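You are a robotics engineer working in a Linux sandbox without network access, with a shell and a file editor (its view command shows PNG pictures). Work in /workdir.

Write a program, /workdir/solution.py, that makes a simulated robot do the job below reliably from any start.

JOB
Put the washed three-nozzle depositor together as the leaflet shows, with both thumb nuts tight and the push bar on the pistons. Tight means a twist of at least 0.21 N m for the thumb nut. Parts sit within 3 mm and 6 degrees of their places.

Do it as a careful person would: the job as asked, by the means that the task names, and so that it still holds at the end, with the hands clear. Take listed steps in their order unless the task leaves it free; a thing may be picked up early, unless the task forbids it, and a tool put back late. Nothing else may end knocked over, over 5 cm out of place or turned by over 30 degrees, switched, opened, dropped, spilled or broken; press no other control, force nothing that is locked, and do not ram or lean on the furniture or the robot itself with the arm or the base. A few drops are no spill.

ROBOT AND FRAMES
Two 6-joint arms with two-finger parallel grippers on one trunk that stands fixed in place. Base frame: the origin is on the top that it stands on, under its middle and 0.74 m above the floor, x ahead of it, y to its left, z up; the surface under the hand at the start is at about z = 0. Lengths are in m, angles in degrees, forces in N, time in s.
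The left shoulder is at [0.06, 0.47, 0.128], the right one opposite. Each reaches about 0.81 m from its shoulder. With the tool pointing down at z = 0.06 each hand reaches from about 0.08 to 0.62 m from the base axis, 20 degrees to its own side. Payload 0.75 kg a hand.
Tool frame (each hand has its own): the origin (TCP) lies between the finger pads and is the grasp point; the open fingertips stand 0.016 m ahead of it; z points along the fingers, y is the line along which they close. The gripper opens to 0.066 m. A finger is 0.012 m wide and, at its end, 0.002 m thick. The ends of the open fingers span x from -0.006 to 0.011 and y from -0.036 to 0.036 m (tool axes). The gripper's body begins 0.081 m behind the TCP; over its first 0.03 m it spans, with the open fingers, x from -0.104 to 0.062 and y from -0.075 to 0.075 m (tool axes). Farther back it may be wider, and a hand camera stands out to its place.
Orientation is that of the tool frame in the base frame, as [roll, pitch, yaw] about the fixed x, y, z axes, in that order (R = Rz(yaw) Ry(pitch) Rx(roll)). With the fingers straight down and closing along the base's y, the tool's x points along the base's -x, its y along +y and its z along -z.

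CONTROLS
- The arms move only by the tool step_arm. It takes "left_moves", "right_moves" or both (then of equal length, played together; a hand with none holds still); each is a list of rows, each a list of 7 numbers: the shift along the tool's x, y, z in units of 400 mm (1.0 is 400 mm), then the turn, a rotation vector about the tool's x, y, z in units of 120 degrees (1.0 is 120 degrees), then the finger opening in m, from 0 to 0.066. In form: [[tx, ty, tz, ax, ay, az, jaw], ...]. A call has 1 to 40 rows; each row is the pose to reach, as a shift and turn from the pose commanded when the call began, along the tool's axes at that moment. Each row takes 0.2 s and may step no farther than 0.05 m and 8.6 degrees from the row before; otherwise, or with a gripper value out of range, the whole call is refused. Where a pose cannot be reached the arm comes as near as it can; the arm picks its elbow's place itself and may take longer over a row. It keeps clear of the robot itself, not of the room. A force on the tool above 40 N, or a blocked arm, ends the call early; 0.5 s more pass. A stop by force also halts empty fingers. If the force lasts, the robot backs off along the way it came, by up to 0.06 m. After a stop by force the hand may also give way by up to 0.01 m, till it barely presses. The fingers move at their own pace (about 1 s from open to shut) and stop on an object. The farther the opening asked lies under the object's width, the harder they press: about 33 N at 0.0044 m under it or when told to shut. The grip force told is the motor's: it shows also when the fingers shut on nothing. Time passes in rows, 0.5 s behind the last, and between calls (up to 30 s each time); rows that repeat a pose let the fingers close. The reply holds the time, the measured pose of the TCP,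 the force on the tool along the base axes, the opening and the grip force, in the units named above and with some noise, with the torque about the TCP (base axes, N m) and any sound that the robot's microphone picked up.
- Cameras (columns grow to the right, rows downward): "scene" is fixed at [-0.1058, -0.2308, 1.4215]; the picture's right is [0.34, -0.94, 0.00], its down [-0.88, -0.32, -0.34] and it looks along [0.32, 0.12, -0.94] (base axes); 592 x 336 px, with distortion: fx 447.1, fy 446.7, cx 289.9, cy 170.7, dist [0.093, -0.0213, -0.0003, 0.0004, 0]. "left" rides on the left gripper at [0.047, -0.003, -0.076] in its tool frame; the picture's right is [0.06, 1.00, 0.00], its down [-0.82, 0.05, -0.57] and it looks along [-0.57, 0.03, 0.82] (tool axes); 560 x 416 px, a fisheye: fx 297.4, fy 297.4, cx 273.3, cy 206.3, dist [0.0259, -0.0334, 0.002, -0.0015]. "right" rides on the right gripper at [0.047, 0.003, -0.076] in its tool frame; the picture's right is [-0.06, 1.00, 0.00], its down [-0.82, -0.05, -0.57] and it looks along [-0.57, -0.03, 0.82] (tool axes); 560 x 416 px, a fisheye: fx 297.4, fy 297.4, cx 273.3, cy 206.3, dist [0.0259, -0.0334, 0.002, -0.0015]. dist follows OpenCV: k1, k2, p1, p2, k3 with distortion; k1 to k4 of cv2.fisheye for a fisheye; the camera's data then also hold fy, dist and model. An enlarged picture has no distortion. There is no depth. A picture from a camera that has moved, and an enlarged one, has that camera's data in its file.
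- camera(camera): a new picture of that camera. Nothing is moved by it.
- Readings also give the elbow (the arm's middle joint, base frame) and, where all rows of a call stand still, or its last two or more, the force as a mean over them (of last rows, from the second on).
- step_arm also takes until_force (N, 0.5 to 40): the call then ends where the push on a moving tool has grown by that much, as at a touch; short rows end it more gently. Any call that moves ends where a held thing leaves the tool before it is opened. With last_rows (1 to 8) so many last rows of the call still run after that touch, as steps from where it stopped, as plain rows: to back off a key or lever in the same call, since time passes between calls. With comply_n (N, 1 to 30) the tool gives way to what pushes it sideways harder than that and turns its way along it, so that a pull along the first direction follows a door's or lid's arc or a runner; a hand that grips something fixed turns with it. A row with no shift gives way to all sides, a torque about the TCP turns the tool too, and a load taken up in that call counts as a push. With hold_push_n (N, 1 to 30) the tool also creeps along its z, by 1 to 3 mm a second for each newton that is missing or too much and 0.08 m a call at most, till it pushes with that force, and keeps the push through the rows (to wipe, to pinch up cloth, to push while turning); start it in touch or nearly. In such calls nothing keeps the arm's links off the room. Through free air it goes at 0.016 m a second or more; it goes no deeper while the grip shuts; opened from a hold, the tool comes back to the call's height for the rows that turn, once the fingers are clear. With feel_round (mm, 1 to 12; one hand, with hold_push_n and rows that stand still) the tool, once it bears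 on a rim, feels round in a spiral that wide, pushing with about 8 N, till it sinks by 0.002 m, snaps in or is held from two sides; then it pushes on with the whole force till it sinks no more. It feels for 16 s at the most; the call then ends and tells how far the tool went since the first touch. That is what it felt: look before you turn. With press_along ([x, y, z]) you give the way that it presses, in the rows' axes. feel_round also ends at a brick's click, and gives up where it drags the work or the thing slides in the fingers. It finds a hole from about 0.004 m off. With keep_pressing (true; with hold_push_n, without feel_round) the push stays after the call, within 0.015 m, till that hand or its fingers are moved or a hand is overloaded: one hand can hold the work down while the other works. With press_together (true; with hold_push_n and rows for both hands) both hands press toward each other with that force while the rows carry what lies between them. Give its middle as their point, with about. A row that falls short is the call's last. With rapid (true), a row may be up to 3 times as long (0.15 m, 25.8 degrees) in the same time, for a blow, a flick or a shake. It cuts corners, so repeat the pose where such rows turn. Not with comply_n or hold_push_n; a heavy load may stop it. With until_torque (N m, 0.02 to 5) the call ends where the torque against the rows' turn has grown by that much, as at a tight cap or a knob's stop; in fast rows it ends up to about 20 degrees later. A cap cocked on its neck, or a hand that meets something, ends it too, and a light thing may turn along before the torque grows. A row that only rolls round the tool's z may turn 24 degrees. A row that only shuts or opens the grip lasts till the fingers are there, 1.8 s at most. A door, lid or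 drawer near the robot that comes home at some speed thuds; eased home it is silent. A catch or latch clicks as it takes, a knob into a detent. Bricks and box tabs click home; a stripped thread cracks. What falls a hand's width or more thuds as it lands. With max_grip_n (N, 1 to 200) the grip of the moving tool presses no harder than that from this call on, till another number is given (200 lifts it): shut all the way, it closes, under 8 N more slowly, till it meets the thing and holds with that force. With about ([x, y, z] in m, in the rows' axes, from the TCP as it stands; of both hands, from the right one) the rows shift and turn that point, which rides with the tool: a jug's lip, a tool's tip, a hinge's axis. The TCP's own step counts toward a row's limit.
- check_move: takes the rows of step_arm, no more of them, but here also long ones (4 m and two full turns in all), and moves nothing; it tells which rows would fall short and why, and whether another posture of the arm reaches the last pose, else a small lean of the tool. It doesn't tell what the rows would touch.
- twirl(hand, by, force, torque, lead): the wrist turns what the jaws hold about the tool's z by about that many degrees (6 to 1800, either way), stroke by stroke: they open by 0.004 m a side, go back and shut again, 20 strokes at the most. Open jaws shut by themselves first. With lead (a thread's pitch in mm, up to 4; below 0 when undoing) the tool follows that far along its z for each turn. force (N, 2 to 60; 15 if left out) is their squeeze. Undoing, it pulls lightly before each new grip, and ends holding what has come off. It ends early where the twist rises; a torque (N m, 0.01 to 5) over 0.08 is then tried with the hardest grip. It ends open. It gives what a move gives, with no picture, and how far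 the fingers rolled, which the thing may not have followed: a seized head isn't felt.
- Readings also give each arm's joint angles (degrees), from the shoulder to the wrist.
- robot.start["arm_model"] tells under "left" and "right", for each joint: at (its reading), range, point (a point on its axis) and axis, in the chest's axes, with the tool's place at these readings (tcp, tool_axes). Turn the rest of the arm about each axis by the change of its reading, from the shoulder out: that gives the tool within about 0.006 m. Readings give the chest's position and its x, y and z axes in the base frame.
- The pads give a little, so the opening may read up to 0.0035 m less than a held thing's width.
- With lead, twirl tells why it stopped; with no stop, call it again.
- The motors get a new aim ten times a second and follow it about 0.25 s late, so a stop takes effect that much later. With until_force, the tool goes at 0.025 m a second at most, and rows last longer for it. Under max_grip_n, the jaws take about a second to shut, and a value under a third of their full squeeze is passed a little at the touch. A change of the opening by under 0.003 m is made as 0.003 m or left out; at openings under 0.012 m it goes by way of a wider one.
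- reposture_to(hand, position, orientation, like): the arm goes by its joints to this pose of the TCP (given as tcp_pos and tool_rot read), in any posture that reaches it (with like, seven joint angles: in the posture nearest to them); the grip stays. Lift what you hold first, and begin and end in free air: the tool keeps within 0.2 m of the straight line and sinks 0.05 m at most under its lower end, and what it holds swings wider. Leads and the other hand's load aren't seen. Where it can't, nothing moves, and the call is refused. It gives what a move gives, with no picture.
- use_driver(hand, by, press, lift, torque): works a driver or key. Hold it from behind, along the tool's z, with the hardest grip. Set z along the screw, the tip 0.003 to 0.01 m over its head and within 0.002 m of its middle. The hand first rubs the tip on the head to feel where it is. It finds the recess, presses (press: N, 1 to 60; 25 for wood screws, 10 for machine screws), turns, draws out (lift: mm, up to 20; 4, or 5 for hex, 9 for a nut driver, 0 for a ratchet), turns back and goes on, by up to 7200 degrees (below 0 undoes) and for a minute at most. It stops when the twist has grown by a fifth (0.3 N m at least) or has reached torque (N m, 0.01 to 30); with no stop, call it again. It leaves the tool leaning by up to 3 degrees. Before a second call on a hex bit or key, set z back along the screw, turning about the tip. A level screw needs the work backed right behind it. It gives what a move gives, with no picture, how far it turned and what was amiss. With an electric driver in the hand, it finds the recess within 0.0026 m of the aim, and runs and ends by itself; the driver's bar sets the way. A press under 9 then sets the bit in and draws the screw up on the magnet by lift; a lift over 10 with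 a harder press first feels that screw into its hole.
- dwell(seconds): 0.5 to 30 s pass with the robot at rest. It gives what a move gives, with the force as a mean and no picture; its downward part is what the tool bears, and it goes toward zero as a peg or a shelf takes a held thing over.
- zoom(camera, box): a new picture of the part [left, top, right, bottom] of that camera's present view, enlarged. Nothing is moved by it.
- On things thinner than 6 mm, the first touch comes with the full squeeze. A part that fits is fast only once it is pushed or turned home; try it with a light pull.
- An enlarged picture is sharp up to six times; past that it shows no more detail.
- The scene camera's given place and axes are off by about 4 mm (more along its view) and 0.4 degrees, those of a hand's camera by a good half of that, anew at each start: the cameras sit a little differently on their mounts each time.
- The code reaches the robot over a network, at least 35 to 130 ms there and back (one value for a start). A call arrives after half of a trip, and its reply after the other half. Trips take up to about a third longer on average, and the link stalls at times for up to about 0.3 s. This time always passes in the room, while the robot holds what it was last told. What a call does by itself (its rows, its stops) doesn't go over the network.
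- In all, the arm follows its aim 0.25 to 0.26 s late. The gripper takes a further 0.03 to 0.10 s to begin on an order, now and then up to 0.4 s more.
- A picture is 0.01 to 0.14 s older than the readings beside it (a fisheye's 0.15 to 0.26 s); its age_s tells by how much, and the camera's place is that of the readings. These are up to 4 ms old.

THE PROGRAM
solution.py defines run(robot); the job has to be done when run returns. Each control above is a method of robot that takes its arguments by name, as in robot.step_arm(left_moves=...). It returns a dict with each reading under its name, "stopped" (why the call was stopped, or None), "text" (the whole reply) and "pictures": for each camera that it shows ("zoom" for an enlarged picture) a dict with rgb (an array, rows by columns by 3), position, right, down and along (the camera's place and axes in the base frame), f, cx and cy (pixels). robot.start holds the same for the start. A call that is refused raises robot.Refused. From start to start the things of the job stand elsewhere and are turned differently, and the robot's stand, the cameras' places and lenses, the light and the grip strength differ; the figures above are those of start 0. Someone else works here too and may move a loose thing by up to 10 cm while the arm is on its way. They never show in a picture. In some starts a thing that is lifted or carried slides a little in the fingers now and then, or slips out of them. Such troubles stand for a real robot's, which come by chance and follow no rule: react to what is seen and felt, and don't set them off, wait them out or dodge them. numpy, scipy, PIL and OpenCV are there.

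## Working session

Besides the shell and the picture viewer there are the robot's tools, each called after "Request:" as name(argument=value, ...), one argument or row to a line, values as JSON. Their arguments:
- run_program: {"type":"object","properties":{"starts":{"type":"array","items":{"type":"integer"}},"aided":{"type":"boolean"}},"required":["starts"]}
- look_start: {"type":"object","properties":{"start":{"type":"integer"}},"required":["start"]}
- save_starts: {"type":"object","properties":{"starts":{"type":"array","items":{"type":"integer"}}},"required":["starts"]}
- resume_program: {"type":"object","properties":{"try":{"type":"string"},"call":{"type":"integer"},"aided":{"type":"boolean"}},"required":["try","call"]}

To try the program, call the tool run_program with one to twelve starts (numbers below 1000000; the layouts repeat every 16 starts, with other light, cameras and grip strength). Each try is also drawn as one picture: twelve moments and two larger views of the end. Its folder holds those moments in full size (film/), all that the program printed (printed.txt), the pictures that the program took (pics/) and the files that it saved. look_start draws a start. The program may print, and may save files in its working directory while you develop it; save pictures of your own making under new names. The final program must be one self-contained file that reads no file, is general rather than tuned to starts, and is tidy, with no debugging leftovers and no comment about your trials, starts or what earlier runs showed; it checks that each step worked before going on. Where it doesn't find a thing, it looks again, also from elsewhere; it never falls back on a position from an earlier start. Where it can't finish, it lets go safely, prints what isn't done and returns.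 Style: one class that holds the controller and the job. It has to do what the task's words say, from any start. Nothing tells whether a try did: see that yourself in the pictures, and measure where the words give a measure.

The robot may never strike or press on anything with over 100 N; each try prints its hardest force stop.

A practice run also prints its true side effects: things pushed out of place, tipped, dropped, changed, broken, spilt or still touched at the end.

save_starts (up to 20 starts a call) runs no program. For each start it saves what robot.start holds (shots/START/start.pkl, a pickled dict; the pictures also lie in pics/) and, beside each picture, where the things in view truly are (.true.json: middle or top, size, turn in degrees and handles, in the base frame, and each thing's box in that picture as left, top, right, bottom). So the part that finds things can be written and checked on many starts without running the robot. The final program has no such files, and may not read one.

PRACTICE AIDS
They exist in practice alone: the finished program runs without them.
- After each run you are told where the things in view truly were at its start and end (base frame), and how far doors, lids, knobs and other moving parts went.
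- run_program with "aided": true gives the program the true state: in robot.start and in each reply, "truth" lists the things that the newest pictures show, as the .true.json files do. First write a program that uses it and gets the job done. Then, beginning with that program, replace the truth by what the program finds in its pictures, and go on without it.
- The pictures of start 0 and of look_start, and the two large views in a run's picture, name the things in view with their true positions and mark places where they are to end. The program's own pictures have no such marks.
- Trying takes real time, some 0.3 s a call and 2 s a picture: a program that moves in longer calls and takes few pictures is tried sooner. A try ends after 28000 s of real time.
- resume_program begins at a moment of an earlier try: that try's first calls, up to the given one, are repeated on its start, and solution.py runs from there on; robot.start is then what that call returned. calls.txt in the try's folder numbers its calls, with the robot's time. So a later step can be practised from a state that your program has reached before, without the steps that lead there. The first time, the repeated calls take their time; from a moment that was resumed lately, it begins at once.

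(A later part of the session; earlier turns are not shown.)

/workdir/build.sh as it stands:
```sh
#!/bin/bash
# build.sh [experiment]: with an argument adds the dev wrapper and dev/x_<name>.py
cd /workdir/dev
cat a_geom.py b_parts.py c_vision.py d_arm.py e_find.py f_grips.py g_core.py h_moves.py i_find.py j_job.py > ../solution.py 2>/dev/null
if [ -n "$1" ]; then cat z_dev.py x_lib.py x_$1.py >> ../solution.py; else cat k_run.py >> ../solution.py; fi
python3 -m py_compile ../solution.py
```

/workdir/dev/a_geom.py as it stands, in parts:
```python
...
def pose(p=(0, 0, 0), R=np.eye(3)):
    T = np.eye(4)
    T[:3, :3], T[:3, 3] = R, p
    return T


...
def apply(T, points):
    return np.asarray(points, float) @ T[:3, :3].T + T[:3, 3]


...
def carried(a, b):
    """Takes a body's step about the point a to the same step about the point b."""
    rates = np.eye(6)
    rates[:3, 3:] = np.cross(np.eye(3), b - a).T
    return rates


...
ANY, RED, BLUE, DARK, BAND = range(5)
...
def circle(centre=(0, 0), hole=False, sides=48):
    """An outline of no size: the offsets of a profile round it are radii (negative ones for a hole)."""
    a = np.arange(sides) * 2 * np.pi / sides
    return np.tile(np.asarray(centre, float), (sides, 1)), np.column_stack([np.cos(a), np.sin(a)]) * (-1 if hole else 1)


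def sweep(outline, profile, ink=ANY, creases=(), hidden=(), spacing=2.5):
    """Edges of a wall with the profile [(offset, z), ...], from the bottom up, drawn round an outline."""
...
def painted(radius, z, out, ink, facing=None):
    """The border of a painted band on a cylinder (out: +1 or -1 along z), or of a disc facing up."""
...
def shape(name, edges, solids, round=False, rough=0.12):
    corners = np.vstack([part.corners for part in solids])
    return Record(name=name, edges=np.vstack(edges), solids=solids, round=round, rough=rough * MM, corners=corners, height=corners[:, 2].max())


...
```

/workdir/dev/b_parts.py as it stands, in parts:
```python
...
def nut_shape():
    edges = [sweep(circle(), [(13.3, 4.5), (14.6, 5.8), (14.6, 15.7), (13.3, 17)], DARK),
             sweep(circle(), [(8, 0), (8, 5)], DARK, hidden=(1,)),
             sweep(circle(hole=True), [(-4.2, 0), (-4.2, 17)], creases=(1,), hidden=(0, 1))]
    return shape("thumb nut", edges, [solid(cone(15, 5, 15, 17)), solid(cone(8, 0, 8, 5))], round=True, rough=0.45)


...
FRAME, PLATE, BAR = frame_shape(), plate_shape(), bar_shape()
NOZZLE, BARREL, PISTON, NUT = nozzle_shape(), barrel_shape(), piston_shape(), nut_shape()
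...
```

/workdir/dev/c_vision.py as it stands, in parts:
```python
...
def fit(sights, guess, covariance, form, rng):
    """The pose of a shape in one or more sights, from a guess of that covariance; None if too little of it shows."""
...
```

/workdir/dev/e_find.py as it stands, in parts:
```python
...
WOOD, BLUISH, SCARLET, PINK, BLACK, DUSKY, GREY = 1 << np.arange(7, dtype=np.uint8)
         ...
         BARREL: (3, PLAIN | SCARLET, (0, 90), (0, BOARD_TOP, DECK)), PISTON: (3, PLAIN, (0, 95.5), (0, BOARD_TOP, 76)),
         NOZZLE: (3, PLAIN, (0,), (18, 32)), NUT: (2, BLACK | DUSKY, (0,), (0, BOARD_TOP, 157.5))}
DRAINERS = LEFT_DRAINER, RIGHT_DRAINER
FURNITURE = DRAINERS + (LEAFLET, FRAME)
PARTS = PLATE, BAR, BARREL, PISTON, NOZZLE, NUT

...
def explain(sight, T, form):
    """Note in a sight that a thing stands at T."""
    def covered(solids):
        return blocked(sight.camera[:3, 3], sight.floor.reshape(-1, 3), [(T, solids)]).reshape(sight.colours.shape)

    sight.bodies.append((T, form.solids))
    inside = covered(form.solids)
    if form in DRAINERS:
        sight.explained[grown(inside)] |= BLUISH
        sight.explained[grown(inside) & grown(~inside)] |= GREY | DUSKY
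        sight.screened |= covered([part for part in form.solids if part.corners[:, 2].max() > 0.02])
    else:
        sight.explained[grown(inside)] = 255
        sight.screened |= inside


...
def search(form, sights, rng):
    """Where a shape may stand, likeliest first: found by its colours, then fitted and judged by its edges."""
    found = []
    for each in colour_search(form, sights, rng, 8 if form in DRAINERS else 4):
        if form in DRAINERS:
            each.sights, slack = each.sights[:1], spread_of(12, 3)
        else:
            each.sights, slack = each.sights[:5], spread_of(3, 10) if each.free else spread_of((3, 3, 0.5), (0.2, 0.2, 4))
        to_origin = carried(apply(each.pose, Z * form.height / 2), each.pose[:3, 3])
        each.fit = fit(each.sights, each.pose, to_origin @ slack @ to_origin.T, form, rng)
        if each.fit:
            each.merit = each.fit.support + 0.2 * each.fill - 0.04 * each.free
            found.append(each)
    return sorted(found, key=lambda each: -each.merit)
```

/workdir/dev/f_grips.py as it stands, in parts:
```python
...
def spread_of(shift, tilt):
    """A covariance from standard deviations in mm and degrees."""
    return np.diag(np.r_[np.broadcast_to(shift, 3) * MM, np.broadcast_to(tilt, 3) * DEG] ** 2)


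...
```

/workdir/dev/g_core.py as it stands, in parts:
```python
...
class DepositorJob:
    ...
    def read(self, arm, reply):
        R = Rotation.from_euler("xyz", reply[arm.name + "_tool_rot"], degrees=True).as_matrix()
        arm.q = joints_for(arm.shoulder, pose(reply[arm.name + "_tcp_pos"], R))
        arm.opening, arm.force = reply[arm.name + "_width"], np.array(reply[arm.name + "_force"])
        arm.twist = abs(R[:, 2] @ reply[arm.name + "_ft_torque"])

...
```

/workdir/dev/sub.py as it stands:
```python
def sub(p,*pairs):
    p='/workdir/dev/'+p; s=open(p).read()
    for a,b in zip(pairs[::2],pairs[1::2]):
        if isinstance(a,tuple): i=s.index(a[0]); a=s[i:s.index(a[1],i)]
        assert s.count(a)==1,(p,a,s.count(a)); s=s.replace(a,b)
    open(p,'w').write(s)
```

View /workdir/pics/s.png

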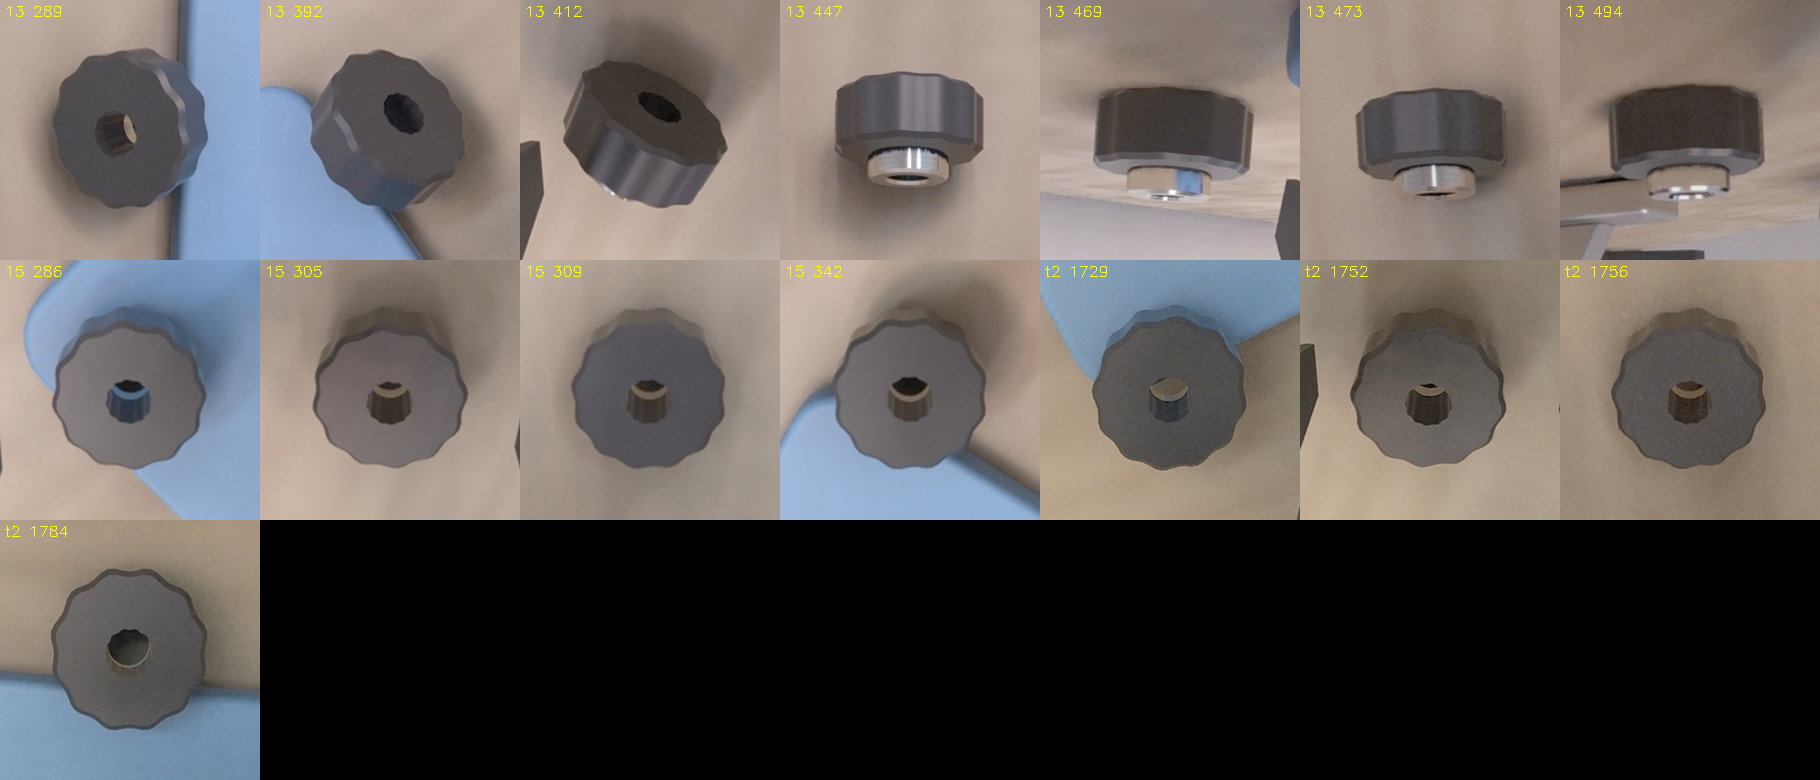

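```bash
cd /workdir && python3 - <<'EOF'
exec(open('/workdir/dev/sub.py').read())
sub('b_parts.py',('    edges = [sweep(circle(), [(13.3, 4.5)','    return shape("thumb nut"'),'''    edges = [sweep(circle(), [(13.6, 4.7), (14.6, 5.7), (14.6, 16), (13.6, 17)], DARK, creases=(1, 2)),
             sweep(circle(), [(8, 0), (8, 5)], creases=(0,), hidden=(1,)), painted(4.2, 17, 1, DARK, Z), painted(4.2, 0, 1, ANY, -Z)]
''')
sub('e_find.py','PARTS = PLATE, BAR, BARREL, PISTON, NOZZLE, NUT','PARTS = PLATE, BAR, NOZZLE, BARREL, NUT, PISTON',
'NUT: (2, BLACK | DUSKY, (0,),','NUT: (2, BLACK | DUSKY, (0, 0, 38, 90, 180),',
('        if form in DRAINERS:\n            each.sights','            each.merit'),'''        slack = spread_of(12, 3) if form in DRAINERS else spread_of(3, 10) if each.free else spread_of((3, 3, 0.5), (0.2, 0.2, 4))
        to_origin = carried(apply(each.pose, Z * form.height / 2), each.pose[:3, 3])
        groups = [[sight] for sight in each.sights[:4]] if form in DRAINERS else [each.sights[:5]]
        fits = [(fit(group, each.pose, to_origin @ slack @ to_origin.T, form, rng), group) for group in groups]
        supports = [each_fit.support if each_fit else 0 for each_fit, _ in fits]
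        each.fit, each.sights = fits[np.argmax(supports)]
        if each.fit:
''','each.merit = each.fit.support + 0.2 * each.fill - 0.04 * each.free','each.merit = np.mean(supports) + 0.2 * each.fill - (0.04 if form.round and form is not NOZZLE else 0.12) * each.free')
EOF
./build.sh survey; (python3 dev/det.py 16 17 18 19 20 21 22 23 > /tmp/d1.txt &  python3 dev/det.py 24 25 26 27 28 29 30 31 > /tmp/d2.txt; wait); cat /tmp/d1.txt /tmp/d2.txt
```

```text
16 nozzle BAD e[-91 -53 -20] tilt 168/0 free sup 0.41 fill 0.86 area 20447 n4 merit 0.47 [246. 196.  20.]
         BAD e[-92 -53 -19] tilt 168/0 free sup 0.41 fill 0.85 area 19768 n4 merit 0.46
         BAD e[-54  13   0] tilt 0/0 flat sup 0.25 fill 0.72 area 15011 n4 merit 0.39
         BAD e[-53  13   0] tilt 0/0 flat sup 0.24 fill 0.69 area 13995 n4 merit 0.37
16 thumb nut BAD e[123   7  45] tilt 163/0 free sup 0.34 fill 0.94 area 3108 n3 merit 0.49 [329. 372.  54.]
         BAD e[122   8  39] tilt 19/0 free sup 0.32 fill 0.93 area 3168 n3 merit 0.46
         BAD e[128   7  41] tilt 25/0 free sup 0.30 fill 0.94 area 2932 n2 merit 0.45
         BAD e[128   6  41] tilt 149/0 free sup 0.29 fill 0.95 area 3043 n3 merit 0.44
16 time 11
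17 piston drainer BAD e[ 15 -13   2] tilt 1/0 flat sup 0.83 fill 0.86 area 246620 n1 merit 0.78 [ 351. -281.   12.]
         ok  e[  8 -19  -1] tilt 3/0 flat sup 0.66 fill 0.86 area 247696 n1 merit 0.75
         BAD e[  3   5 -36] tilt 2/0 flat sup 0.61 fill 0.69 area 197217 n1 merit 0.61
         BAD e[  0 -36 -20] tilt 3/0 flat sup 0.55 fill 0.68 area 196794 n1 merit 0.55
17 leaflet BAD e[-550 -459    1] tilt 0/0 flat sup 0.66 fill 0.92 area 182871 n5 merit 0.85 [609. -40. 134.]
         BAD e[111 118   0] tilt 0/0 flat sup 0.30 fill 0.94 area 103188 n4 merit 0.49
         BAD e[-551 -465    0] tilt 0/0 flat sup 0.28 fill 0.94 area 183292 n5 merit 0.47
         BAD e[-664 -466    0] tilt 0/0 flat sup 0.15 fill 0.92 area 100007 n4 merit 0.34
17 clamp plate BAD e[143  16   0] tilt 0/0 flat sup 0.70 fill 0.77 area 56436 n4 merit 0.86 [ 261. -277.   24.]
         BAD e[143  16   0] tilt 0/0 free sup 0.71 fill 0.76 area 54811 n4 merit 0.74
         BAD e[143  16   0] tilt 0/0 free sup 0.70 fill 0.70 area 48809 n4 merit 0.72
         BAD e[143  16   1] tilt 5/0 free sup 0.61 fill 0.63 area 38348 n4 merit 0.61
17 push bar BAD e[-8  0  0] tilt 0/0 flat sup 0.50 fill 0.87 area 33085 n5 merit 0.68 [ 337. -269.   27.]
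         BAD e[-8  0  0] tilt 0/0 flat sup 0.50 fill 0.88 area 32833 n5 merit 0.67
         BAD e[-8  0  2] tilt 39/0 free sup 0.51 fill 0.86 area 31373 n5 merit 0.56
         BAD e[-8  0  2] tilt 39/0 free sup 0.50 fill 0.83 area 31827 n5 merit 0.55
17 nozzle BAD e[-84 -25  14] tilt 0/0 flat sup 0.17 fill 0.94 area 26856 n4 merit 0.36 [243. 208.  54.]
         BAD e[-84 -24  14] tilt 0/0 flat sup 0.16 fill 0.97 area 26765 n4 merit 0.36
         BAD e[-83 -26   0] tilt 0/0 flat sup 0.15 fill 0.91 area 23075 n4 merit 0.33
         BAD e[-85 -25  14] tilt 0/0 flat sup 0.14 fill 0.91 area 27007 n4 merit 0.32
17 nozzle BAD e[ -82 -550   -3] tilt 171/0 free sup 0.48 fill 0.96 area 14083 n4 merit 0.55 [ 422. -219.   37.]
         BAD e[82 83 14] tilt 0/0 flat sup 0.24 fill 0.98 area 11582 n3 merit 0.44
         BAD e[82 82 14] tilt 0/0 flat sup 0.24 fill 0.96 area 11551 n3 merit 0.44
         BAD e[ -35 -662  -16] tilt 168/0 free sup 0.39 fill 0.80 area 15159 n5 merit 0.43
17 piston BAD e[-232  213   -7] tilt 0/0 flat sup 0.46 fill 0.76 area 6079 n4 merit 0.61 [ 449. -377.   67.]
         BAD e[ -80 -437    0] tilt 95/95 flat sup 0.40 fill 0.69 area 11889 n5 merit 0.54
         BAD e[ -80 -438    1] tilt 92/95 free sup 0.42 fill 0.65 area 10945 n5 merit 0.51
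         BAD e[ -85 -366   54] tilt 16/95 free sup 0.31 fill 0.49 area 6753 n4 merit 0.37
17 piston BAD e[ -80 -437    1] tilt 93/95 free sup 0.42 fill 0.68 area 11364 n5 merit 0.52 [375. -51.  12.]
         BAD e[-129  135   63] tilt 0/95 flat sup 0.23 fill 0.83 area 3642 n2 merit 0.39
         BAD e[ -81 -433    1] tilt 96/95 flat sup 0.27 fill 0.50 area 7437 n5 merit 0.37
         BAD e[-41 353  57] tilt 72/95 free sup 0.16 fill 0.99 area 6332 n4 merit 0.32
17 piston BAD e[-54 376   1] tilt 96/95 flat sup 0.25 fill 0.87 area 3573 n4 merit 0.43 [319. 327.  12.]
         BAD e[-45 403  63] tilt 0/95 flat sup 0.23 fill 0.80 area 3466 n2 merit 0.39
         BAD e[-129  134   55] tilt 0/95 flat sup 0.21 fill 0.89 area 3500 n2 merit 0.39
         BAD e[-46 346 107] tilt 5/95 free sup 0.21 fill 0.82 area 5874 n3 merit 0.33
17 time 11
18 nozzle BAD e[-61 -39   0] tilt 0/0 flat sup 0.27 fill 0.96 area 20699 n4 merit 0.46 [261. 201.  40.]
         BAD e[-59 -39   0] tilt 0/0 flat sup 0.26 fill 0.97 area 20321 n4 merit 0.46
         BAD e[-58 -33  15] tilt 0/0 flat sup 0.24 fill 0.98 area 22677 n4 merit 0.43
         BAD e[-60 -38  15] tilt 0/0 flat sup 0.22 fill 0.96 area 23412 n4 merit 0.41
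18 time 12
19 nozzle BAD e[-93 -27  14] tilt 0/0 flat sup 0.19 fill 0.78 area 15423 n4 merit 0.35 [237. 273.  54.]
         BAD e[-98  27   0] tilt 0/0 flat sup 0.19 fill 0.77 area 15396 n4 merit 0.35
         BAD e[-93 -27  14] tilt 0/0 flat sup 0.20 fill 0.74 area 14554 n4 merit 0.34
         BAD e[-98  27   0] tilt 0/0 flat sup 0.19 fill 0.73 area 14802 n4 merit 0.34
19 barrel BAD e[-114  131  -28] tilt 90/0 flat sup 0.12 fill 0.98 area 4156 n1 merit 0.32 [124. 410.  20.]
         BAD e[-105  140  -28] tilt 90/0 flat sup 0.10 fill 0.92 area 4374 n1 merit 0.28
         BAD e[-104  141  -28] tilt 90/0 flat sup 0.09 fill 0.94 area 4462 n1 merit 0.28
         BAD e[-104  137   -9] tilt 89/0 free sup 0.11 fill 0.97 area 4602 n1 merit 0.26
19 thumb nut BAD e[ 0  0 -2] tilt 0/11 flat sup 0.51 fill 0.90 area 4449 n2 merit 0.69 [249. 410.   9.]
         BAD e[0 0 1] tilt 21/11 free sup 0.46 fill 0.91 area 4618 n2 merit 0.60
         ok  e[ 1  1 -1] tilt 14/11 free sup 0.43 fill 0.91 area 4559 n2 merit 0.57
         BAD e[ 0 -1  2] tilt 38/11 flat sup 0.37 fill 0.92 area 4578 n2 merit 0.55
19 piston BAD e[ 0  0 -8] tilt 0/0 flat sup 0.45 fill 0.74 area 7695 n4 merit 0.60 [ 447. -238.   66.]
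         ok  e[ 2 -1  1] tilt 94/95 free sup 0.40 fill 0.68 area 12198 n4 merit 0.49
         ok  e[3 0 0] tilt 95/95 flat sup 0.33 fill 0.70 area 12465 n4 merit 0.47
         ok  e[3 0 1] tilt 95/95 flat sup 0.26 fill 0.41 area 6888 n4 merit 0.35
19 time 11
20 piston drainer BAD e[ 2 -4 -1] tilt 0/0 flat sup 0.91 fill 0.86 area 258407 n1 merit 0.88 [ 334. -249.    9.]
         ok  e[ 1 -3 -2] tilt 1/0 flat sup 0.83 fill 0.87 area 263463 n1 merit 0.80
         BAD e[-15 -18   2] tilt 2/0 flat sup 0.70 fill 0.75 area 229497 n1 merit 0.45
         BAD e[  4  28 -17] tilt 16/0 flat sup 0.27 fill 0.73 area 223202 n1 merit 0.32
20 frame BAD e[  87 -483   -2] tilt 0/0 flat sup 0.51 fill 0.78 area 122782 n5 merit 0.67 [293.  -7.  84.]
         BAD e[  86 -483   -2] tilt 0/0 flat sup 0.51 fill 0.78 area 123435 n5 merit 0.67
20 clamp plate BAD e[144  -5   0] tilt 0/0 flat sup 0.66 fill 0.80 area 66840 n4 merit 0.82 [ 261. -246.   24.]
         BAD e[144  -5   0] tilt 0/0 free sup 0.66 fill 0.79 area 60174 n4 merit 0.70
         BAD e[144  -5   2] tilt 4/0 free sup 0.59 fill 0.78 area 60851 n4 merit 0.63
         BAD e[142 -61   0] tilt 0/0 flat sup 0.44 fill 0.55 area 41437 n4 merit 0.55
20 push bar BAD e[-8  0  0] tilt 0/0 flat sup 0.53 fill 0.86 area 33910 n5 merit 0.71 [ 337. -249.   27.]
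         BAD e[-8  0  0] tilt 0/0 flat sup 0.53 fill 0.86 area 34013 n5 merit 0.70
         BAD e[-8  0  0] tilt 1/0 free sup 0.53 fill 0.85 area 33835 n5 merit 0.58
         BAD e[-8  0  1] tilt 9/0 free sup 0.51 fill 0.83 area 33801 n5 merit 0.55
20 nozzle BAD e[60 42 14] tilt 0/0 flat sup 0.25 fill 0.85 area 14484 n2 merit 0.42 [395. 402.  54.]
         BAD e[60 42 14] tilt 0/0 flat sup 0.24 fill 0.84 area 14926 n2 merit 0.41
         BAD e[61 46  0] tilt 0/0 flat sup 0.23 fill 0.83 area 13510 n2 merit 0.39
         BAD e[122 -15  14] tilt 0/0 flat sup 0.21 fill 0.84 area 14623 n4 merit 0.37
20 nozzle BAD e[ -40 -365    0] tilt 0/0 flat sup 0.31 fill 0.68 area 12179 n2 merit 0.45 [ 377. -369.   40.]
         BAD e[ -36 -362  -16] tilt 8/0 free sup 0.39 fill 0.81 area 12826 n2 merit 0.43
         BAD e[122 -14  14] tilt 0/0 flat sup 0.21 fill 0.84 area 14708 n4 merit 0.38
         BAD e[112 -15  14] tilt 0/0 flat sup 0.21 fill 0.79 area 13374 n4 merit 0.37
20 nozzle BAD e[-125 -514  -17] tilt 161/0 free sup 0.48 fill 0.95 area 12174 n4 merit 0.55 [ 462. -220.   23.]
         BAD e[122 -14  14] tilt 0/0 flat sup 0.22 fill 0.81 area 13940 n4 merit 0.38
         BAD e[122 -15  14] tilt 0/0 flat sup 0.21 fill 0.84 area 14520 n4 merit 0.38
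         BAD e[115 -18   0] tilt 0/0 flat sup 0.21 fill 0.71 area 11638 n4 merit 0.36
20 barrel BAD e[ 1  1 -7] tilt 0/0 flat sup 0.31 fill 0.92 area 5098 n3 merit 0.50 [393. 394.  41.]
         BAD e[-260   19  -28] tilt 90/0 flat sup 0.12 fill 0.99 area 6950 n1 merit 0.31
         BAD e[-256   22  -28] tilt 90/0 flat sup 0.11 fill 0.96 area 7264 n1 merit 0.30
         BAD e[-252   21   -5] tilt 89/0 free sup 0.10 fill 0.95 area 7357 n1 merit 0.25
20 thumb nut BAD e[1 1 0] tilt 38/46 flat sup 0.48 fill 0.87 area 4611 n2 merit 0.66 [256. 408.  12.]
         BAD e[ 0  3 -3] tilt 180/46 flat sup 0.31 fill 0.87 area 4797 n2 merit 0.48
         BAD e[0 3 0] tilt 38/46 flat sup 0.31 fill 0.80 area 4633 n2 merit 0.47
         BAD e[1 2 4] tilt 168/46 free sup 0.35 fill 0.80 area 4728 n2 merit 0.47
20 piston BAD e[-262 -229    0] tilt 0/0 flat sup 0.46 fill 0.71 area 7579 n4 merit 0.61 [ 466. -135.   66.]
         BAD e[-341  524  -54] tilt 95/0 flat sup 0.22 fill 0.92 area 4306 n1 merit 0.40
         BAD e[-323  542  -54] tilt 96/0 flat sup 0.20 fill 0.88 area 4054 n1 merit 0.37
         BAD e[-297  557   32] tilt 168/0 free sup 0.19 fill 0.94 area 7993 n1 merit 0.34
20 piston BAD e[-344  521  -54] tilt 95/0 flat sup 0.21 fill 0.96 area 4319 n1 merit 0.41 [125. 390.  12.]
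         BAD e[-320  545  -54] tilt 96/0 flat sup 0.19 fill 0.79 area 4168 n1 merit 0.35
         BAD e[-132  410  -54] tilt 96/0 flat sup 0.13 fill 0.88 area 4470 n3 merit 0.31
         BAD e[-315  535   23] tilt 28/0 free sup 0.14 fill 1.00 area 7850 n1 merit 0.30
20 piston BAD e[-130  434    8] tilt 0/0 flat sup 0.41 fill 0.65 area 3900 n2 merit 0.54 [338. 302.  74.]
         BAD e[-134  421  -31] tilt 111/0 free sup 0.20 fill 0.88 area 6925 n4 merit 0.34
         BAD e[-124  485  -54] tilt 96/0 flat sup 0.19 fill 0.74 area 3413 n4 merit 0.34
         BAD e[-137  449    9] tilt 59/0 free sup 0.19 fill 0.91 area 6868 n4 merit 0.33
20 time 10
21 nozzle BAD e[ 113 -110    0] tilt 0/0 flat sup 0.23 fill 0.81 area 13557 n3 merit 0.39 [390. 128.  40.]
         BAD e[ 112 -104    0] tilt 0/0 flat sup 0.22 fill 0.83 area 14165 n3 merit 0.38
         BAD e[156  15   0] tilt 0/0 flat sup 0.20 fill 0.90 area 13107 n5 merit 0.38
         BAD e[109 -91   0] tilt 0/0 flat sup 0.20 fill 0.86 area 14447 n3 merit 0.38
21 nozzle BAD e[107 -74   0] tilt 0/0 flat sup 0.22 fill 0.83 area 13429 n3 merit 0.38 [385. 164.  40.]
         BAD e[155  16   0] tilt 0/0 flat sup 0.18 fill 0.94 area 13243 n5 merit 0.37
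         BAD e[158  16   0] tilt 0/0 flat sup 0.17 fill 0.89 area 13047 n4 merit 0.35
         BAD e[152  12  14] tilt 0/0 flat sup 0.17 fill 0.90 area 12412 n4 merit 0.35
21 barrel BAD e[  78 -122   26] tilt 90/90 free sup 0.18 fill 0.88 area 7232 n3 merit 0.32 [280. 330.  46.]
         BAD e[-67 -29   0] tilt 90/90 flat sup 0.12 fill 0.91 area 4197 n1 merit 0.30
         BAD e[-172 -286   28] tilt 0/90 flat sup 0.15 fill 0.71 area 4486 n1 merit 0.30
         BAD e[-172 -290   20] tilt 0/90 flat sup 0.15 fill 0.73 area 4401 n1 merit 0.29
21 thumb nut BAD e[ 1 -1 -1] tilt 0/10 flat sup 0.64 fill 0.88 area 7519 n4 merit 0.82 [257. 190.   9.]
         BAD e[ 1 -1 -1] tilt 3/10 free sup 0.63 fill 0.86 area 7793 n4 merit 0.76
         BAD e[1 0 4] tilt 172/10 free sup 0.50 fill 0.89 area 8105 n4 merit 0.64
         BAD e[1 0 4] tilt 171/10 free sup 0.49 fill 0.85 area 7656 n4 merit 0.63
21 piston BAD e[ 0  0 -7] tilt 0/0 flat sup 0.44 fill 0.78 area 8568 n4 merit 0.60 [ 351. -369.   67.]
         BAD e[0 0 8] tilt 0/0 flat sup 0.41 fill 0.75 area 8513 n5 merit 0.56
         BAD e[ 0  0 -8] tilt 0/0 flat sup 0.41 fill 0.67 area 9513 n5 merit 0.55
         BAD e[ 0  0 10] tilt 0/0 free sup 0.48 fill 0.53 area 7864 n3 merit 0.54
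21 time 11
22 piston drainer BAD e[ 16 -22   1] tilt 1/0 flat sup 0.84 fill 0.84 area 241835 n1 merit 0.86 [ 352. -275.   11.]
         ok  e[ 16 -21  -4] tilt 4/0 flat sup 0.72 fill 0.84 area 242150 n1 merit 0.77
         BAD e[  9  -3 -42] tilt 5/0 flat sup 0.60 fill 0.72 area 206996 n1 merit 0.58
         BAD e[  3  -5 -17] tilt 1/0 flat sup 0.49 fill 0.72 area 209077 n1 merit 0.56
22 clamp plate BAD e[143  -6   0] tilt 0/0 flat sup 0.63 fill 0.99 area 75785 n4 merit 0.83 [ 263. -253.   24.]
         BAD e[143  -6   0] tilt 0/0 flat sup 0.63 fill 0.99 area 76567 n4 merit 0.83
         BAD e[143  -6   0] tilt 0/0 free sup 0.60 fill 0.95 area 68626 n4 merit 0.67
         BAD e[143  -6   1] tilt 5/0 free sup 0.56 fill 0.96 area 71003 n4 merit 0.63
22 push bar BAD e[-9  0  0] tilt 0/0 flat sup 0.48 fill 0.87 area 32138 n5 merit 0.65 [ 339. -256.   27.]
         BAD e[-9  0  0] tilt 0/0 flat sup 0.47 fill 0.85 area 32100 n5 merit 0.64
         BAD e[-9  0  2] tilt 8/0 free sup 0.50 fill 0.84 area 32244 n5 merit 0.55
         BAD e[-9  0  0] tilt 3/0 free sup 0.49 fill 0.85 area 32206 n5 merit 0.54
22 nozzle BAD e[-109   30  -15] tilt 171/0 free sup 0.59 fill 0.88 area 17558 n4 merit 0.65 [222. 268.  25.]
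         BAD e[-106   30  -14] tilt 176/0 free sup 0.53 fill 0.90 area 17999 n4 merit 0.59
         BAD e[-83  31  14] tilt 0/0 flat sup 0.28 fill 0.88 area 12884 n2 merit 0.45
         BAD e[143   0   0] tilt 0/0 flat sup 0.25 fill 0.95 area 11209 n4 merit 0.44
22 nozzle BAD e[ -25 -377   -8] tilt 159/0 free sup 0.38 fill 0.91 area 12180 n4 merit 0.44 [ 366. -371.   32.]
         BAD e[143   1   0] tilt 0/0 flat sup 0.24 fill 0.90 area 11555 n4 merit 0.42
         BAD e[144   2   0] tilt 0/0 flat sup 0.23 fill 0.93 area 11272 n4 merit 0.42
         BAD e[143   1   0] tilt 0/0 flat sup 0.24 fill 0.85 area 11254 n4 merit 0.41
22 nozzle BAD e[-84  35   0] tilt 0/0 flat sup 0.28 fill 0.85 area 11197 n2 merit 0.44 [247. 397.  40.]
         BAD e[-84  31  14] tilt 0/0 flat sup 0.27 fill 0.87 area 12972 n2 merit 0.44
         BAD e[163  -1   0] tilt 0/0 flat sup 0.23 fill 0.94 area 11127 n4 merit 0.41
         BAD e[143   1   0] tilt 0/0 flat sup 0.22 fill 0.89 area 11439 n4 merit 0.40
22 thumb nut BAD e[ 97 -39  33] tilt 19/0 free sup 0.40 fill 0.97 area 4183 n3 merit 0.56 [331. 298.  50.]
         BAD e[97 28 37] tilt 157/0 free sup 0.37 fill 0.95 area 3793 n3 merit 0.52
         BAD e[97 30 33] tilt 27/0 free sup 0.37 fill 0.97 area 3808 n3 merit 0.52
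         BAD e[ 96 -38  34] tilt 14/0 free sup 0.33 fill 0.98 area 4246 n3 merit 0.49
22 piston BAD e[-423  -98    0] tilt 95/95 flat sup 0.49 fill 0.83 area 7614 n4 merit 0.66 [ 547. -209.   11.]
         BAD e[-192  200   -8] tilt 0/0 flat sup 0.46 fill 0.74 area 6902 n5 merit 0.60
         BAD e[-191  194   -6] tilt 6/0 free sup 0.37 fill 0.69 area 5870 n5 merit 0.46
         BAD e[-219  514   27] tilt 110/95 free sup 0.21 fill 0.98 area 3704 n4 merit 0.37
22 piston BAD e[-192  199    0] tilt 0/0 flat sup 0.53 fill 0.76 area 7386 n5 merit 0.68 [ 430. -357.   74.]
< truncated lines 170-212 >
...       ok  e[-1  3  0] tilt 38/41 flat sup 0.34 fill 0.88 area 4533 n3 merit 0.52
         BAD e[ 1  4 -4] tilt 180/41 flat sup 0.34 fill 0.87 area 4474 n3 merit 0.51
         ok  e[1 5 0] tilt 38/41 flat sup 0.32 fill 0.84 area 4378 n3 merit 0.49
24 time 12
25 piston drainer BAD e[ -7 -14  -2] tilt 0/0 flat sup 0.94 fill 0.88 area 257180 n1 merit 0.88 [ 328. -258.    8.]
         ok  e[ -7 -18  -2] tilt 4/0 flat sup 0.81 fill 0.87 area 256585 n1 merit 0.88
         BAD e[-21 -30  -3] tilt 0/0 flat sup 0.65 fill 0.70 area 208881 n1 merit 0.70
         BAD e[-21 -30  -1] tilt 1/0 flat sup 0.84 fill 0.70 area 211524 n1 merit 0.62
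25 leaflet BAD e[-537 -555    0] tilt 0/0 flat sup 0.60 fill 0.94 area 188578 n5 merit 0.79 [602.  41. 133.]
         BAD e[-641 -448    0] tilt 0/0 flat sup 0.41 fill 0.93 area 105086 n4 merit 0.59
         BAD e[-629 -485    0] tilt 0/0 flat sup 0.21 fill 0.81 area 102520 n4 merit 0.38
         BAD e[-543 -550    0] tilt 0/0 flat sup 0.18 fill 0.91 area 184366 n5 merit 0.37
25 clamp plate BAD e[144   8   0] tilt 0/0 flat sup 0.73 fill 1.00 area 83965 n4 merit 0.93 [ 267. -246.   24.]
         BAD e[144   8   0] tilt 0/0 flat sup 0.73 fill 1.00 area 84291 n4 merit 0.93
         BAD e[144   8   0] tilt 0/0 free sup 0.73 fill 0.96 area 80586 n4 merit 0.80
         BAD e[144   8   0] tilt 0/0 free sup 0.73 fill 0.96 area 80413 n4 merit 0.80
25 push bar BAD e[-8 -1  0] tilt 0/0 flat sup 0.63 fill 0.88 area 30631 n5 merit 0.81 [ 343. -240.   27.]
         BAD e[-8 -1  0] tilt 0/0 flat sup 0.63 fill 0.87 area 30995 n5 merit 0.80
         BAD e[-7 -1  1] tilt 8/0 free sup 0.62 fill 0.83 area 30550 n5 merit 0.67
         BAD e[-8 -1  0] tilt 3/0 free sup 0.61 fill 0.85 area 30922 n5 merit 0.66
25 nozzle BAD e[-86 -55 -17] tilt 161/0 free sup 0.51 fill 0.94 area 21658 n4 merit 0.57 [228. 198.  23.]
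         BAD e[-87 -57 -19] tilt 172/0 free sup 0.47 fill 0.96 area 22093 n4 merit 0.54
         BAD e[ -54 -422    0] tilt 0/0 flat sup 0.35 fill 0.61 area 11845 n3 merit 0.47
         BAD e[-76  37  14] tilt 0/0 flat sup 0.28 fill 0.83 area 11953 n2 merit 0.44
25 thumb nut BAD e[ 3 -1  4] tilt 137/44 free sup 0.54 fill 0.84 area 4817 n4 merit 0.67 [448. 296.  16.]
         BAD e[ 2 -1 -1] tilt 3/44 free sup 0.44 fill 0.77 area 4880 n4 merit 0.55
         BAD e[ 2 -1  4] tilt 164/44 free sup 0.36 fill 0.77 area 5081 n4 merit 0.48
         BAD e[ 3  0 -3] tilt 180/44 flat sup 0.29 fill 0.80 area 5024 n4 merit 0.45
25 thumb nut BAD e[ 276 -269  157] tilt 0/0 flat sup 0.21 fill 0.91 area 6958 n1 merit 0.39 [ 174. -409.  166.]
         BAD e[ 277 -270  157] tilt 0/0 flat sup 0.20 fill 0.91 area 6787 n1 merit 0.38
         BAD e[ 276 -270  157] tilt 0/0 flat sup 0.18 fill 0.83 area 6429 n1 merit 0.34
         BAD e[ 312 -266    3] tilt 38/0 flat sup 0.11 fill 1.00 area 3355 n1 merit 0.31
25 piston BAD e[-152  137    0] tilt 0/0 flat sup 0.63 fill 0.80 area 10724 n5 merit 0.79 [ 416. -308.   74.]
         BAD e[-152  137    0] tilt 0/0 free sup 0.64 fill 0.74 area 10163 n5 merit 0.74
         BAD e[-401  166    0] tilt 95/95 flat sup 0.53 fill 0.66 area 5924 n4 merit 0.66
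         BAD e[-148  417   -2] tilt 94/95 free sup 0.42 fill 0.66 area 9197 n4 merit 0.51
25 piston BAD e[-147  417   -1] tilt 95/95 free sup 0.44 fill 0.58 area 8363 n4 merit 0.52 [ 417. -448.   10.]
         BAD e[-88 680   0] tilt 0/0 flat sup 0.28 fill 0.64 area 3043 n2 merit 0.40
         BAD e[122 215  25] tilt 18/0 free sup 0.19 fill 0.94 area 4433 n1 merit 0.34
         BAD e[-143  222    0] tilt 0/0 flat sup 0.21 fill 0.46 area 5346 n1 merit 0.30
25 piston BAD e[-401  167    0] tilt 95/95 flat sup 0.59 fill 0.67 area 6029 n4 merit 0.72 [ 541. -321.   11.]
         BAD e[118 382  50] tilt 17/95 free sup 0.20 fill 0.96 area 3407 n1 merit 0.35
         BAD e[119 369  52] tilt 156/95 free sup 0.19 fill 0.97 area 3773 n1 merit 0.35
         BAD e[-88 681   0] tilt 0/0 flat sup 0.21 fill 0.65 area 3229 n3 merit 0.34
25 time 10
26 piston drainer BAD e[-12  10   1] tilt 2/0 flat sup 0.86 fill 0.75 area 228123 n1 merit 0.76 [ 325. -239.   11.]
         ok  e[-12  10   4] tilt 3/0 flat sup 0.80 fill 0.75 area 226921 n1 merit 0.76
         BAD e[-26  -5   0] tilt 2/0 flat sup 0.86 fill 0.64 area 195568 n1 merit 0.59
         BAD e[-22 -22 -23] tilt 7/0 flat sup 0.47 fill 0.63 area 194082 n1 merit 0.52
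26 leaflet BAD e[-488 -449   -1] tilt 0/0 flat sup 0.75 fill 0.95 area 230100 n5 merit 0.94 [578. -25. 132.]
         BAD e[-603 -436    0] tilt 0/0 flat sup 0.18 fill 0.97 area 126559 n4 merit 0.37
         BAD e[-491 -454    0] tilt 0/0 flat sup 0.17 fill 0.96 area 231623 n5 merit 0.36
         BAD e[-591 -368    0] tilt 0/0 flat sup 0.17 fill 0.93 area 126759 n4 merit 0.35
26 clamp plate BAD e[143   2   0] tilt 0/0 flat sup 0.63 fill 0.71 area 56454 n4 merit 0.77 [ 264. -252.   24.]
         BAD e[143   2   0] tilt 0/0 flat sup 0.63 fill 0.69 area 53765 n4 merit 0.77
         BAD e[143   2   0] tilt 1/0 free sup 0.64 fill 0.68 area 50653 n4 merit 0.65
         BAD e[143   2   2] tilt 6/0 free sup 0.56 fill 0.71 area 47828 n4 merit 0.58
26 push bar BAD e[-9 -1  0] tilt 0/0 flat sup 0.50 fill 0.84 area 32852 n5 merit 0.67 [ 340. -250.   27.]
         BAD e[-9 -1  0] tilt 0/0 flat sup 0.49 fill 0.83 area 32527 n5 merit 0.66
         BAD e[-9 -1  0] tilt 0/0 flat sup 0.49 fill 0.72 area 29566 n5 merit 0.64
         BAD e[-9 -1  0] tilt 6/0 free sup 0.51 fill 0.83 area 33213 n5 merit 0.56
26 thumb nut BAD e[ 0 -1 -1] tilt 0/11 flat sup 0.58 fill 0.86 area 5604 n3 merit 0.75 [215. 378.   9.]
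         ok  e[ 0  0 -1] tilt 16/11 free sup 0.57 fill 0.88 area 5801 n3 merit 0.71
         BAD e[ 0 -1  4] tilt 163/11 free sup 0.45 fill 0.86 area 5679 n3 merit 0.58
         BAD e[ 1 -1  4] tilt 170/11 free sup 0.44 fill 0.86 area 5847 n3 merit 0.57
26 piston BAD e[-129  208    0] tilt 0/0 flat sup 0.58 fill 0.90 area 10073 n5 merit 0.76 [ 401. -354.   74.]
         BAD e[-157 -241   -8] tilt 0/0 flat sup 0.46 fill 0.73 area 7484 n2 merit 0.61
         BAD e[-408  184    0] tilt 95/95 flat sup 0.42 fill 0.71 area 6551 n4 merit 0.57
         BAD e[-127  199   68] tilt 0/0 flat sup 0.30 fill 0.40 area 5863 n1 merit 0.38
26 piston BAD e[-156 -239    0] tilt 0/0 flat sup 0.48 fill 0.80 area 7874 n2 merit 0.64 [ 414. -130.   74.]
         BAD e[-156 -238    7] tilt 1/0 free sup 0.46 fill 0.79 area 7961 n2 merit 0.58
         BAD e[-408  184    0] tilt 95/95 flat sup 0.42 fill 0.71 area 6447 n4 merit 0.56
         BAD e[-152 -228    6] tilt 13/0 free sup 0.39 fill 0.58 area 5909 n2 merit 0.47
26 piston BAD e[-408  185    0] tilt 95/95 flat sup 0.42 fill 0.72 area 6469 n4 merit 0.57 [ 541. -342.   11.]
         BAD e[-356  184   55] tilt 0/95 flat sup 0.26 fill 0.39 area 3618 n2 merit 0.33
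         BAD e[110 275   6] tilt 173/0 free sup 0.17 fill 0.98 area 5464 n1 merit 0.33
         BAD e[122 265  -3] tilt 20/0 free sup 0.14 fill 0.97 area 5526 n1 merit 0.30
26 time 11
27 barrel drainer BAD e[18 28 -7] tilt 8/0 flat sup 0.73 fill 0.93 area 331002 n1 merit 0.89 [356. 337.  17.]
         BAD e[33 33 -8] tilt 5/0 flat sup 0.54 fill 0.93 area 322278 n1 merit 0.56
         BAD e[  -4 -558    8] tilt 2/0 flat sup 0.52 fill 0.85 area 268109 n1 merit 0.55
         BAD e[  -2 -562  -20] tilt 5/0 flat sup 0.59 fill 0.88 area 277406 n1 merit 0.55
27 nozzle BAD e[52 97 14] tilt 0/0 flat sup 0.24 fill 0.87 area 13467 n2 merit 0.42 [369. 463.  54.]
         BAD e[52 96 14] tilt 0/0 flat sup 0.24 fill 0.86 area 13509 n2 merit 0.41
         BAD e[53 84 14] tilt 0/0 flat sup 0.21 fill 0.88 area 13512 n2 merit 0.38
         BAD e[52 90  0] tilt 0/0 flat sup 0.19 fill 0.91 area 13321 n2 merit 0.37
27 thumb nut BAD e[ 0 -1  1] tilt 7/0 free sup 0.65 fill 0.80 area 6010 n4 merit 0.77 [257. 213.  18.]
         ok  e[ 1 -1  0] tilt 0/0 flat sup 0.60 fill 0.80 area 5909 n4 merit 0.76
         BAD e[1 1 0] tilt 16/0 free sup 0.60 fill 0.87 area 5955 n4 merit 0.73
         BAD e[ 0 -1  5] tilt 174/0 free sup 0.43 fill 0.83 area 6107 n4 merit 0.55
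27 thumb nut BAD e[ 1 -1 -1] tilt 7/0 free sup 0.65 fill 0.85 area 3856 n3 merit 0.78 [256. 392.  16.]
         BAD e[ 1 -1  0] tilt 9/0 free sup 0.62 fill 0.84 area 3837 n3 merit 0.75
         BAD e[ 0 -1  5] tilt 170/0 free sup 0.46 fill 0.82 area 3806 n2 merit 0.59
         BAD e[-1 -4  6] tilt 130/0 free sup 0.37 fill 0.80 area 3831 n3 merit 0.48
27 piston BAD e[ 1  0 -8] tilt 0/0 flat sup 0.39 fill 0.68 area 4768 n4 merit 0.53 [ 326. -143.   66.]
         BAD e[-211 -250  -62] tilt 96/0 flat sup 0.24 fill 1.00 area 3420 n2 merit 0.44
         BAD e[-212 -249  -62] tilt 96/0 flat sup 0.22 fill 0.78 area 3344 n2 merit 0.38
         BAD e[-163 -282    7] tilt 174/0 free sup 0.21 fill 0.99 area 4485 n1 merit 0.37
27 time 11
28 barrel BAD e[-327 -523  -20] tilt 90/0 flat sup 0.11 fill 0.97 area 6256 n1 merit 0.30 [ 133. -414.   20.]
         BAD e[-328 -521  -20] tilt 90/0 flat sup 0.10 fill 0.98 area 6063 n1 merit 0.30
         BAD e[-325 -525  -20] tilt 90/0 flat sup 0.10 fill 0.96 area 6091 n1 merit 0.29
         BAD e[-322 -516   28] tilt 78/0 free sup 0.12 fill 0.95 area 6707 n1 merit 0.27
28 thumb nut BAD e[ 1 -2 -1] tilt 7/0 free sup 0.63 fill 0.86 area 10480 n4 merit 0.76 [248. 246.  17.]
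         ok  e[ 1 -2 -1] tilt 0/0 flat sup 0.59 fill 0.85 area 10512 n4 merit 0.76
         BAD e[ 1 -2 -1] tilt 6/0 free sup 0.61 fill 0.87 area 10751 n4 merit 0.75
         BAD e[ 2  1 -9] tilt 0/0 flat sup 0.42 fill 0.76 area 9064 n4 merit 0.57
28 thumb nut BAD e[-1 -2 -2] tilt 0/38 flat sup 0.40 fill 0.94 area 7294 n3 merit 0.59 [222. 333.   9.]
         ok  e[-1 -1  1] tilt 38/38 flat sup 0.38 fill 0.92 area 7090 n3 merit 0.56
         BAD e[-1 -2 -1] tilt 2/38 free sup 0.41 fill 0.93 area 7378 n3 merit 0.55
         BAD e[-1  0 -2] tilt 18/38 free sup 0.40 fill 0.92 area 7353 n3 merit 0.54
28 time 11
29 nozzle BAD e[-11 -75   0] tilt 0/0 flat sup 0.21 fill 0.84 area 21885 n4 merit 0.38 [316. 163.  40.]
         BAD e[ -7 -70  13] tilt 154/0 free sup 0.25 fill 0.96 area 24338 n5 merit 0.33
         BAD e[ -4 -62   5] tilt 154/0 free sup 0.24 fill 0.97 area 24078 n5 merit 0.32
         BAD e[ -4 -80   3] tilt 142/0 free sup 0.23 fill 0.98 area 24020 n5 merit 0.31
29 nozzle BAD e[126  12  14] tilt 0/0 flat sup 0.19 fill 0.91 area 11696 n4 merit 0.38 [453. 374.  54.]
         BAD e[ -8 -94   0] tilt 0/0 flat sup 0.24 fill 0.64 area 11021 n3 merit 0.37
         BAD e[-90  22  14] tilt 0/0 flat sup 0.21 fill 0.71 area 12359 n3 merit 0.35
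         BAD e[-93  17  14] tilt 0/0 flat sup 0.22 fill 0.65 area 11556 n2 merit 0.35
29 thumb nut BAD e[ 1  0 -3] tilt 0/38 flat sup 0.41 fill 0.80 area 4790 n4 merit 0.57 [461. 262.   8.]
         BAD e[ 1 -1 -3] tilt 4/38 free sup 0.43 fill 0.81 area 4847 n4 merit 0.55
         BAD e[ 2  0 -3] tilt 10/38 free sup 0.40 fill 0.79 area 4703 n4 merit 0.52
         BAD e[ 2  1 -2] tilt 15/38 free sup 0.39 fill 0.77 area 4671 n4 merit 0.51
29 thumb nut BAD e[0 0 0] tilt 38/47 flat sup 0.44 fill 0.87 area 3491 n2 merit 0.62 [256. 408.  12.]
         BAD e[ 0  2 -4] tilt 0/47 flat sup 0.38 fill 0.83 area 3558 n2 merit 0.54
         BAD e[-1  3 -2] tilt 23/47 free sup 0.37 fill 0.83 area 3588 n2 merit 0.50
         BAD e[1 4 0] tilt 145/47 free sup 0.34 fill 0.94 area 3527 n2 merit 0.49
29 piston BAD e[ 14  19 -44] tilt 95/45 flat sup 0.29 fill 0.78 area 4696 n4 merit 0.44 [ 522. -165.   12.]
         BAD e[ 17   6 -43] tilt 96/45 flat sup 0.25 fill 0.83 area 4866 n4 merit 0.42
         BAD e[-68 192 -41] tilt 95/51 flat sup 0.23 fill 0.79 area 3151 n3 merit 0.39
         BAD e[-179  481  -11] tilt 106/51 free sup 0.19 fill 0.94 area 6178 n3 merit 0.34
29 piston BAD e[-66 194 -41] tilt 95/51 flat sup 0.21 fill 0.78 area 3148 n3 merit 0.37 [438.  66.  12.]
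         BAD e[-177  441  -17] tilt 121/51 free sup 0.20 fill 0.94 area 4880 n3 merit 0.35
         BAD e[ 12   8 -41] tilt 95/51 flat sup 0.21 fill 0.68 area 4326 n4 merit 0.34
         BAD e[ 12  -2 -41] tilt 95/51 flat sup 0.21 fill 0.65 area 3980 n4 merit 0.34
29 time 11
30 nozzle BAD e[-67 -13  -9] tilt 176/0 free sup 0.46 fill 0.83 area 19109 n4 merit 0.51 [260. 229.  31.]
         BAD e[-74  64  14] tilt 0/0 flat sup 0.30 fill 0.72 area 10471 n1 merit 0.44
         BAD e[-89  68   0] tilt 0/0 flat sup 0.18 fill 0.93 area 12294 n2 merit 0.36
         BAD e[-83  70  -3] tilt 143/0 free sup 0.28 fill 0.94 area 12706 n2 merit 0.34
30 nozzle BAD e[-75  64  14] tilt 0/0 flat sup 0.27 fill 0.75 area 10565 n1 merit 0.42 [251. 430.  54.]
         BAD e[-78  69   0] tilt 0/0 flat sup 0.23 fill 0.79 area 11348 n1 merit 0.39
         BAD e[152   5   0] tilt 0/0 flat sup 0.19 fill 0.83 area 10746 n4 merit 0.36
         BAD e[-89  69   0] tilt 0/0 flat sup 0.16 fill 0.83 area 11497 n2 merit 0.33
30 thumb nut BAD e[-58  95 149] tilt 0/0 flat sup 0.15 fill 0.91 area 6422 n1 merit 0.33 [174. 408. 166.]
         BAD e[-58  95 149] tilt 0/0 flat sup 0.17 fill 0.80 area 6208 n1 merit 0.33
         BAD e[-58  94 149] tilt 0/0 flat sup 0.15 fill 0.87 area 6305 n1 merit 0.33
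         BAD e[-59  93 149] tilt 0/0 flat sup 0.14 fill 0.86 area 6358 n1 merit 0.31
30 piston BAD e[-12  26  -5] tilt 28/0 free sup 0.38 fill 0.53 area 5250 n5 merit 0.45 [ 327. -107.   69.]
         BAD e[ 3 -2 -8] tilt 0/0 flat sup 0.32 fill 0.54 area 6813 n5 merit 0.42
         BAD e[-18 445 -30] tilt 112/0 free sup 0.20 fill 0.97 area 5441 n4 merit 0.35
         BAD e[-13 442 -14] tilt 82/0 free sup 0.20 fill 0.94 area 6024 n4 merit 0.34
30 time 10
31 nozzle BAD e[-74 -25 -11] tilt 164/0 free sup 0.47 fill 0.89 area 20289 n4 merit 0.52 [255. 215.  29.]
         BAD e[-74 -24 -10] tilt 173/0 free sup 0.47 fill 0.86 area 19902 n4 merit 0.52
         BAD e[-75 -22  -9] tilt 176/0 free sup 0.48 fill 0.83 area 19018 n4 merit 0.52
         BAD e[-75 -22 -10] tilt 178/0 free sup 0.46 fill 0.88 area 19979 n4 merit 0.51
31 thumb nut BAD e[-1  2 -1] tilt 0/11 flat sup 0.51 fill 0.93 area 4884 n2 merit 0.69 [248. 413.   9.]
         BAD e[0 0 5] tilt 165/11 free sup 0.36 fill 0.94 area 5164 n2 merit 0.51
         BAD e[ 0  2 -1] tilt 180/11 flat sup 0.30 fill 0.95 area 5017 n2 merit 0.49
         BAD e[3 4 2] tilt 38/11 flat sup 0.28 fill 0.91 area 4855 n2 merit 0.47
31 thumb nut BAD e[ 82 -46  44] tilt 167/11 free sup 0.36 fill 0.94 area 3862 n3 merit 0.51 [330. 365.  54.]
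         BAD e[ 82 -46  52] tilt 151/11 free sup 0.34 fill 0.98 area 3686 n3 merit 0.50
         BAD e[ 81 -44  44] tilt 19/11 free sup 0.28 fill 0.98 area 3850 n3 merit 0.44
         BAD e[ -83 -627  149] tilt 0/0 flat sup 0.21 fill 0.89 area 3957 n1 merit 0.39
31 piston BAD e[-18 222 -63] tilt 95/0 flat sup 0.22 fill 0.75 area 3353 n2 merit 0.37 [428. -11.  11.]
         BAD e[  4 -17   1] tilt 96/95 flat sup 0.24 fill 0.37 area 3124 n4 merit 0.31
         BAD e[-222   56   55] tilt 157/95 free sup 0.16 fill 0.93 area 4812 n1 merit 0.31
         BAD e[-302  638  -13] tilt 158/0 free sup 0.16 fill 0.96 area 5061 n1 merit 0.31
31 time 11
```

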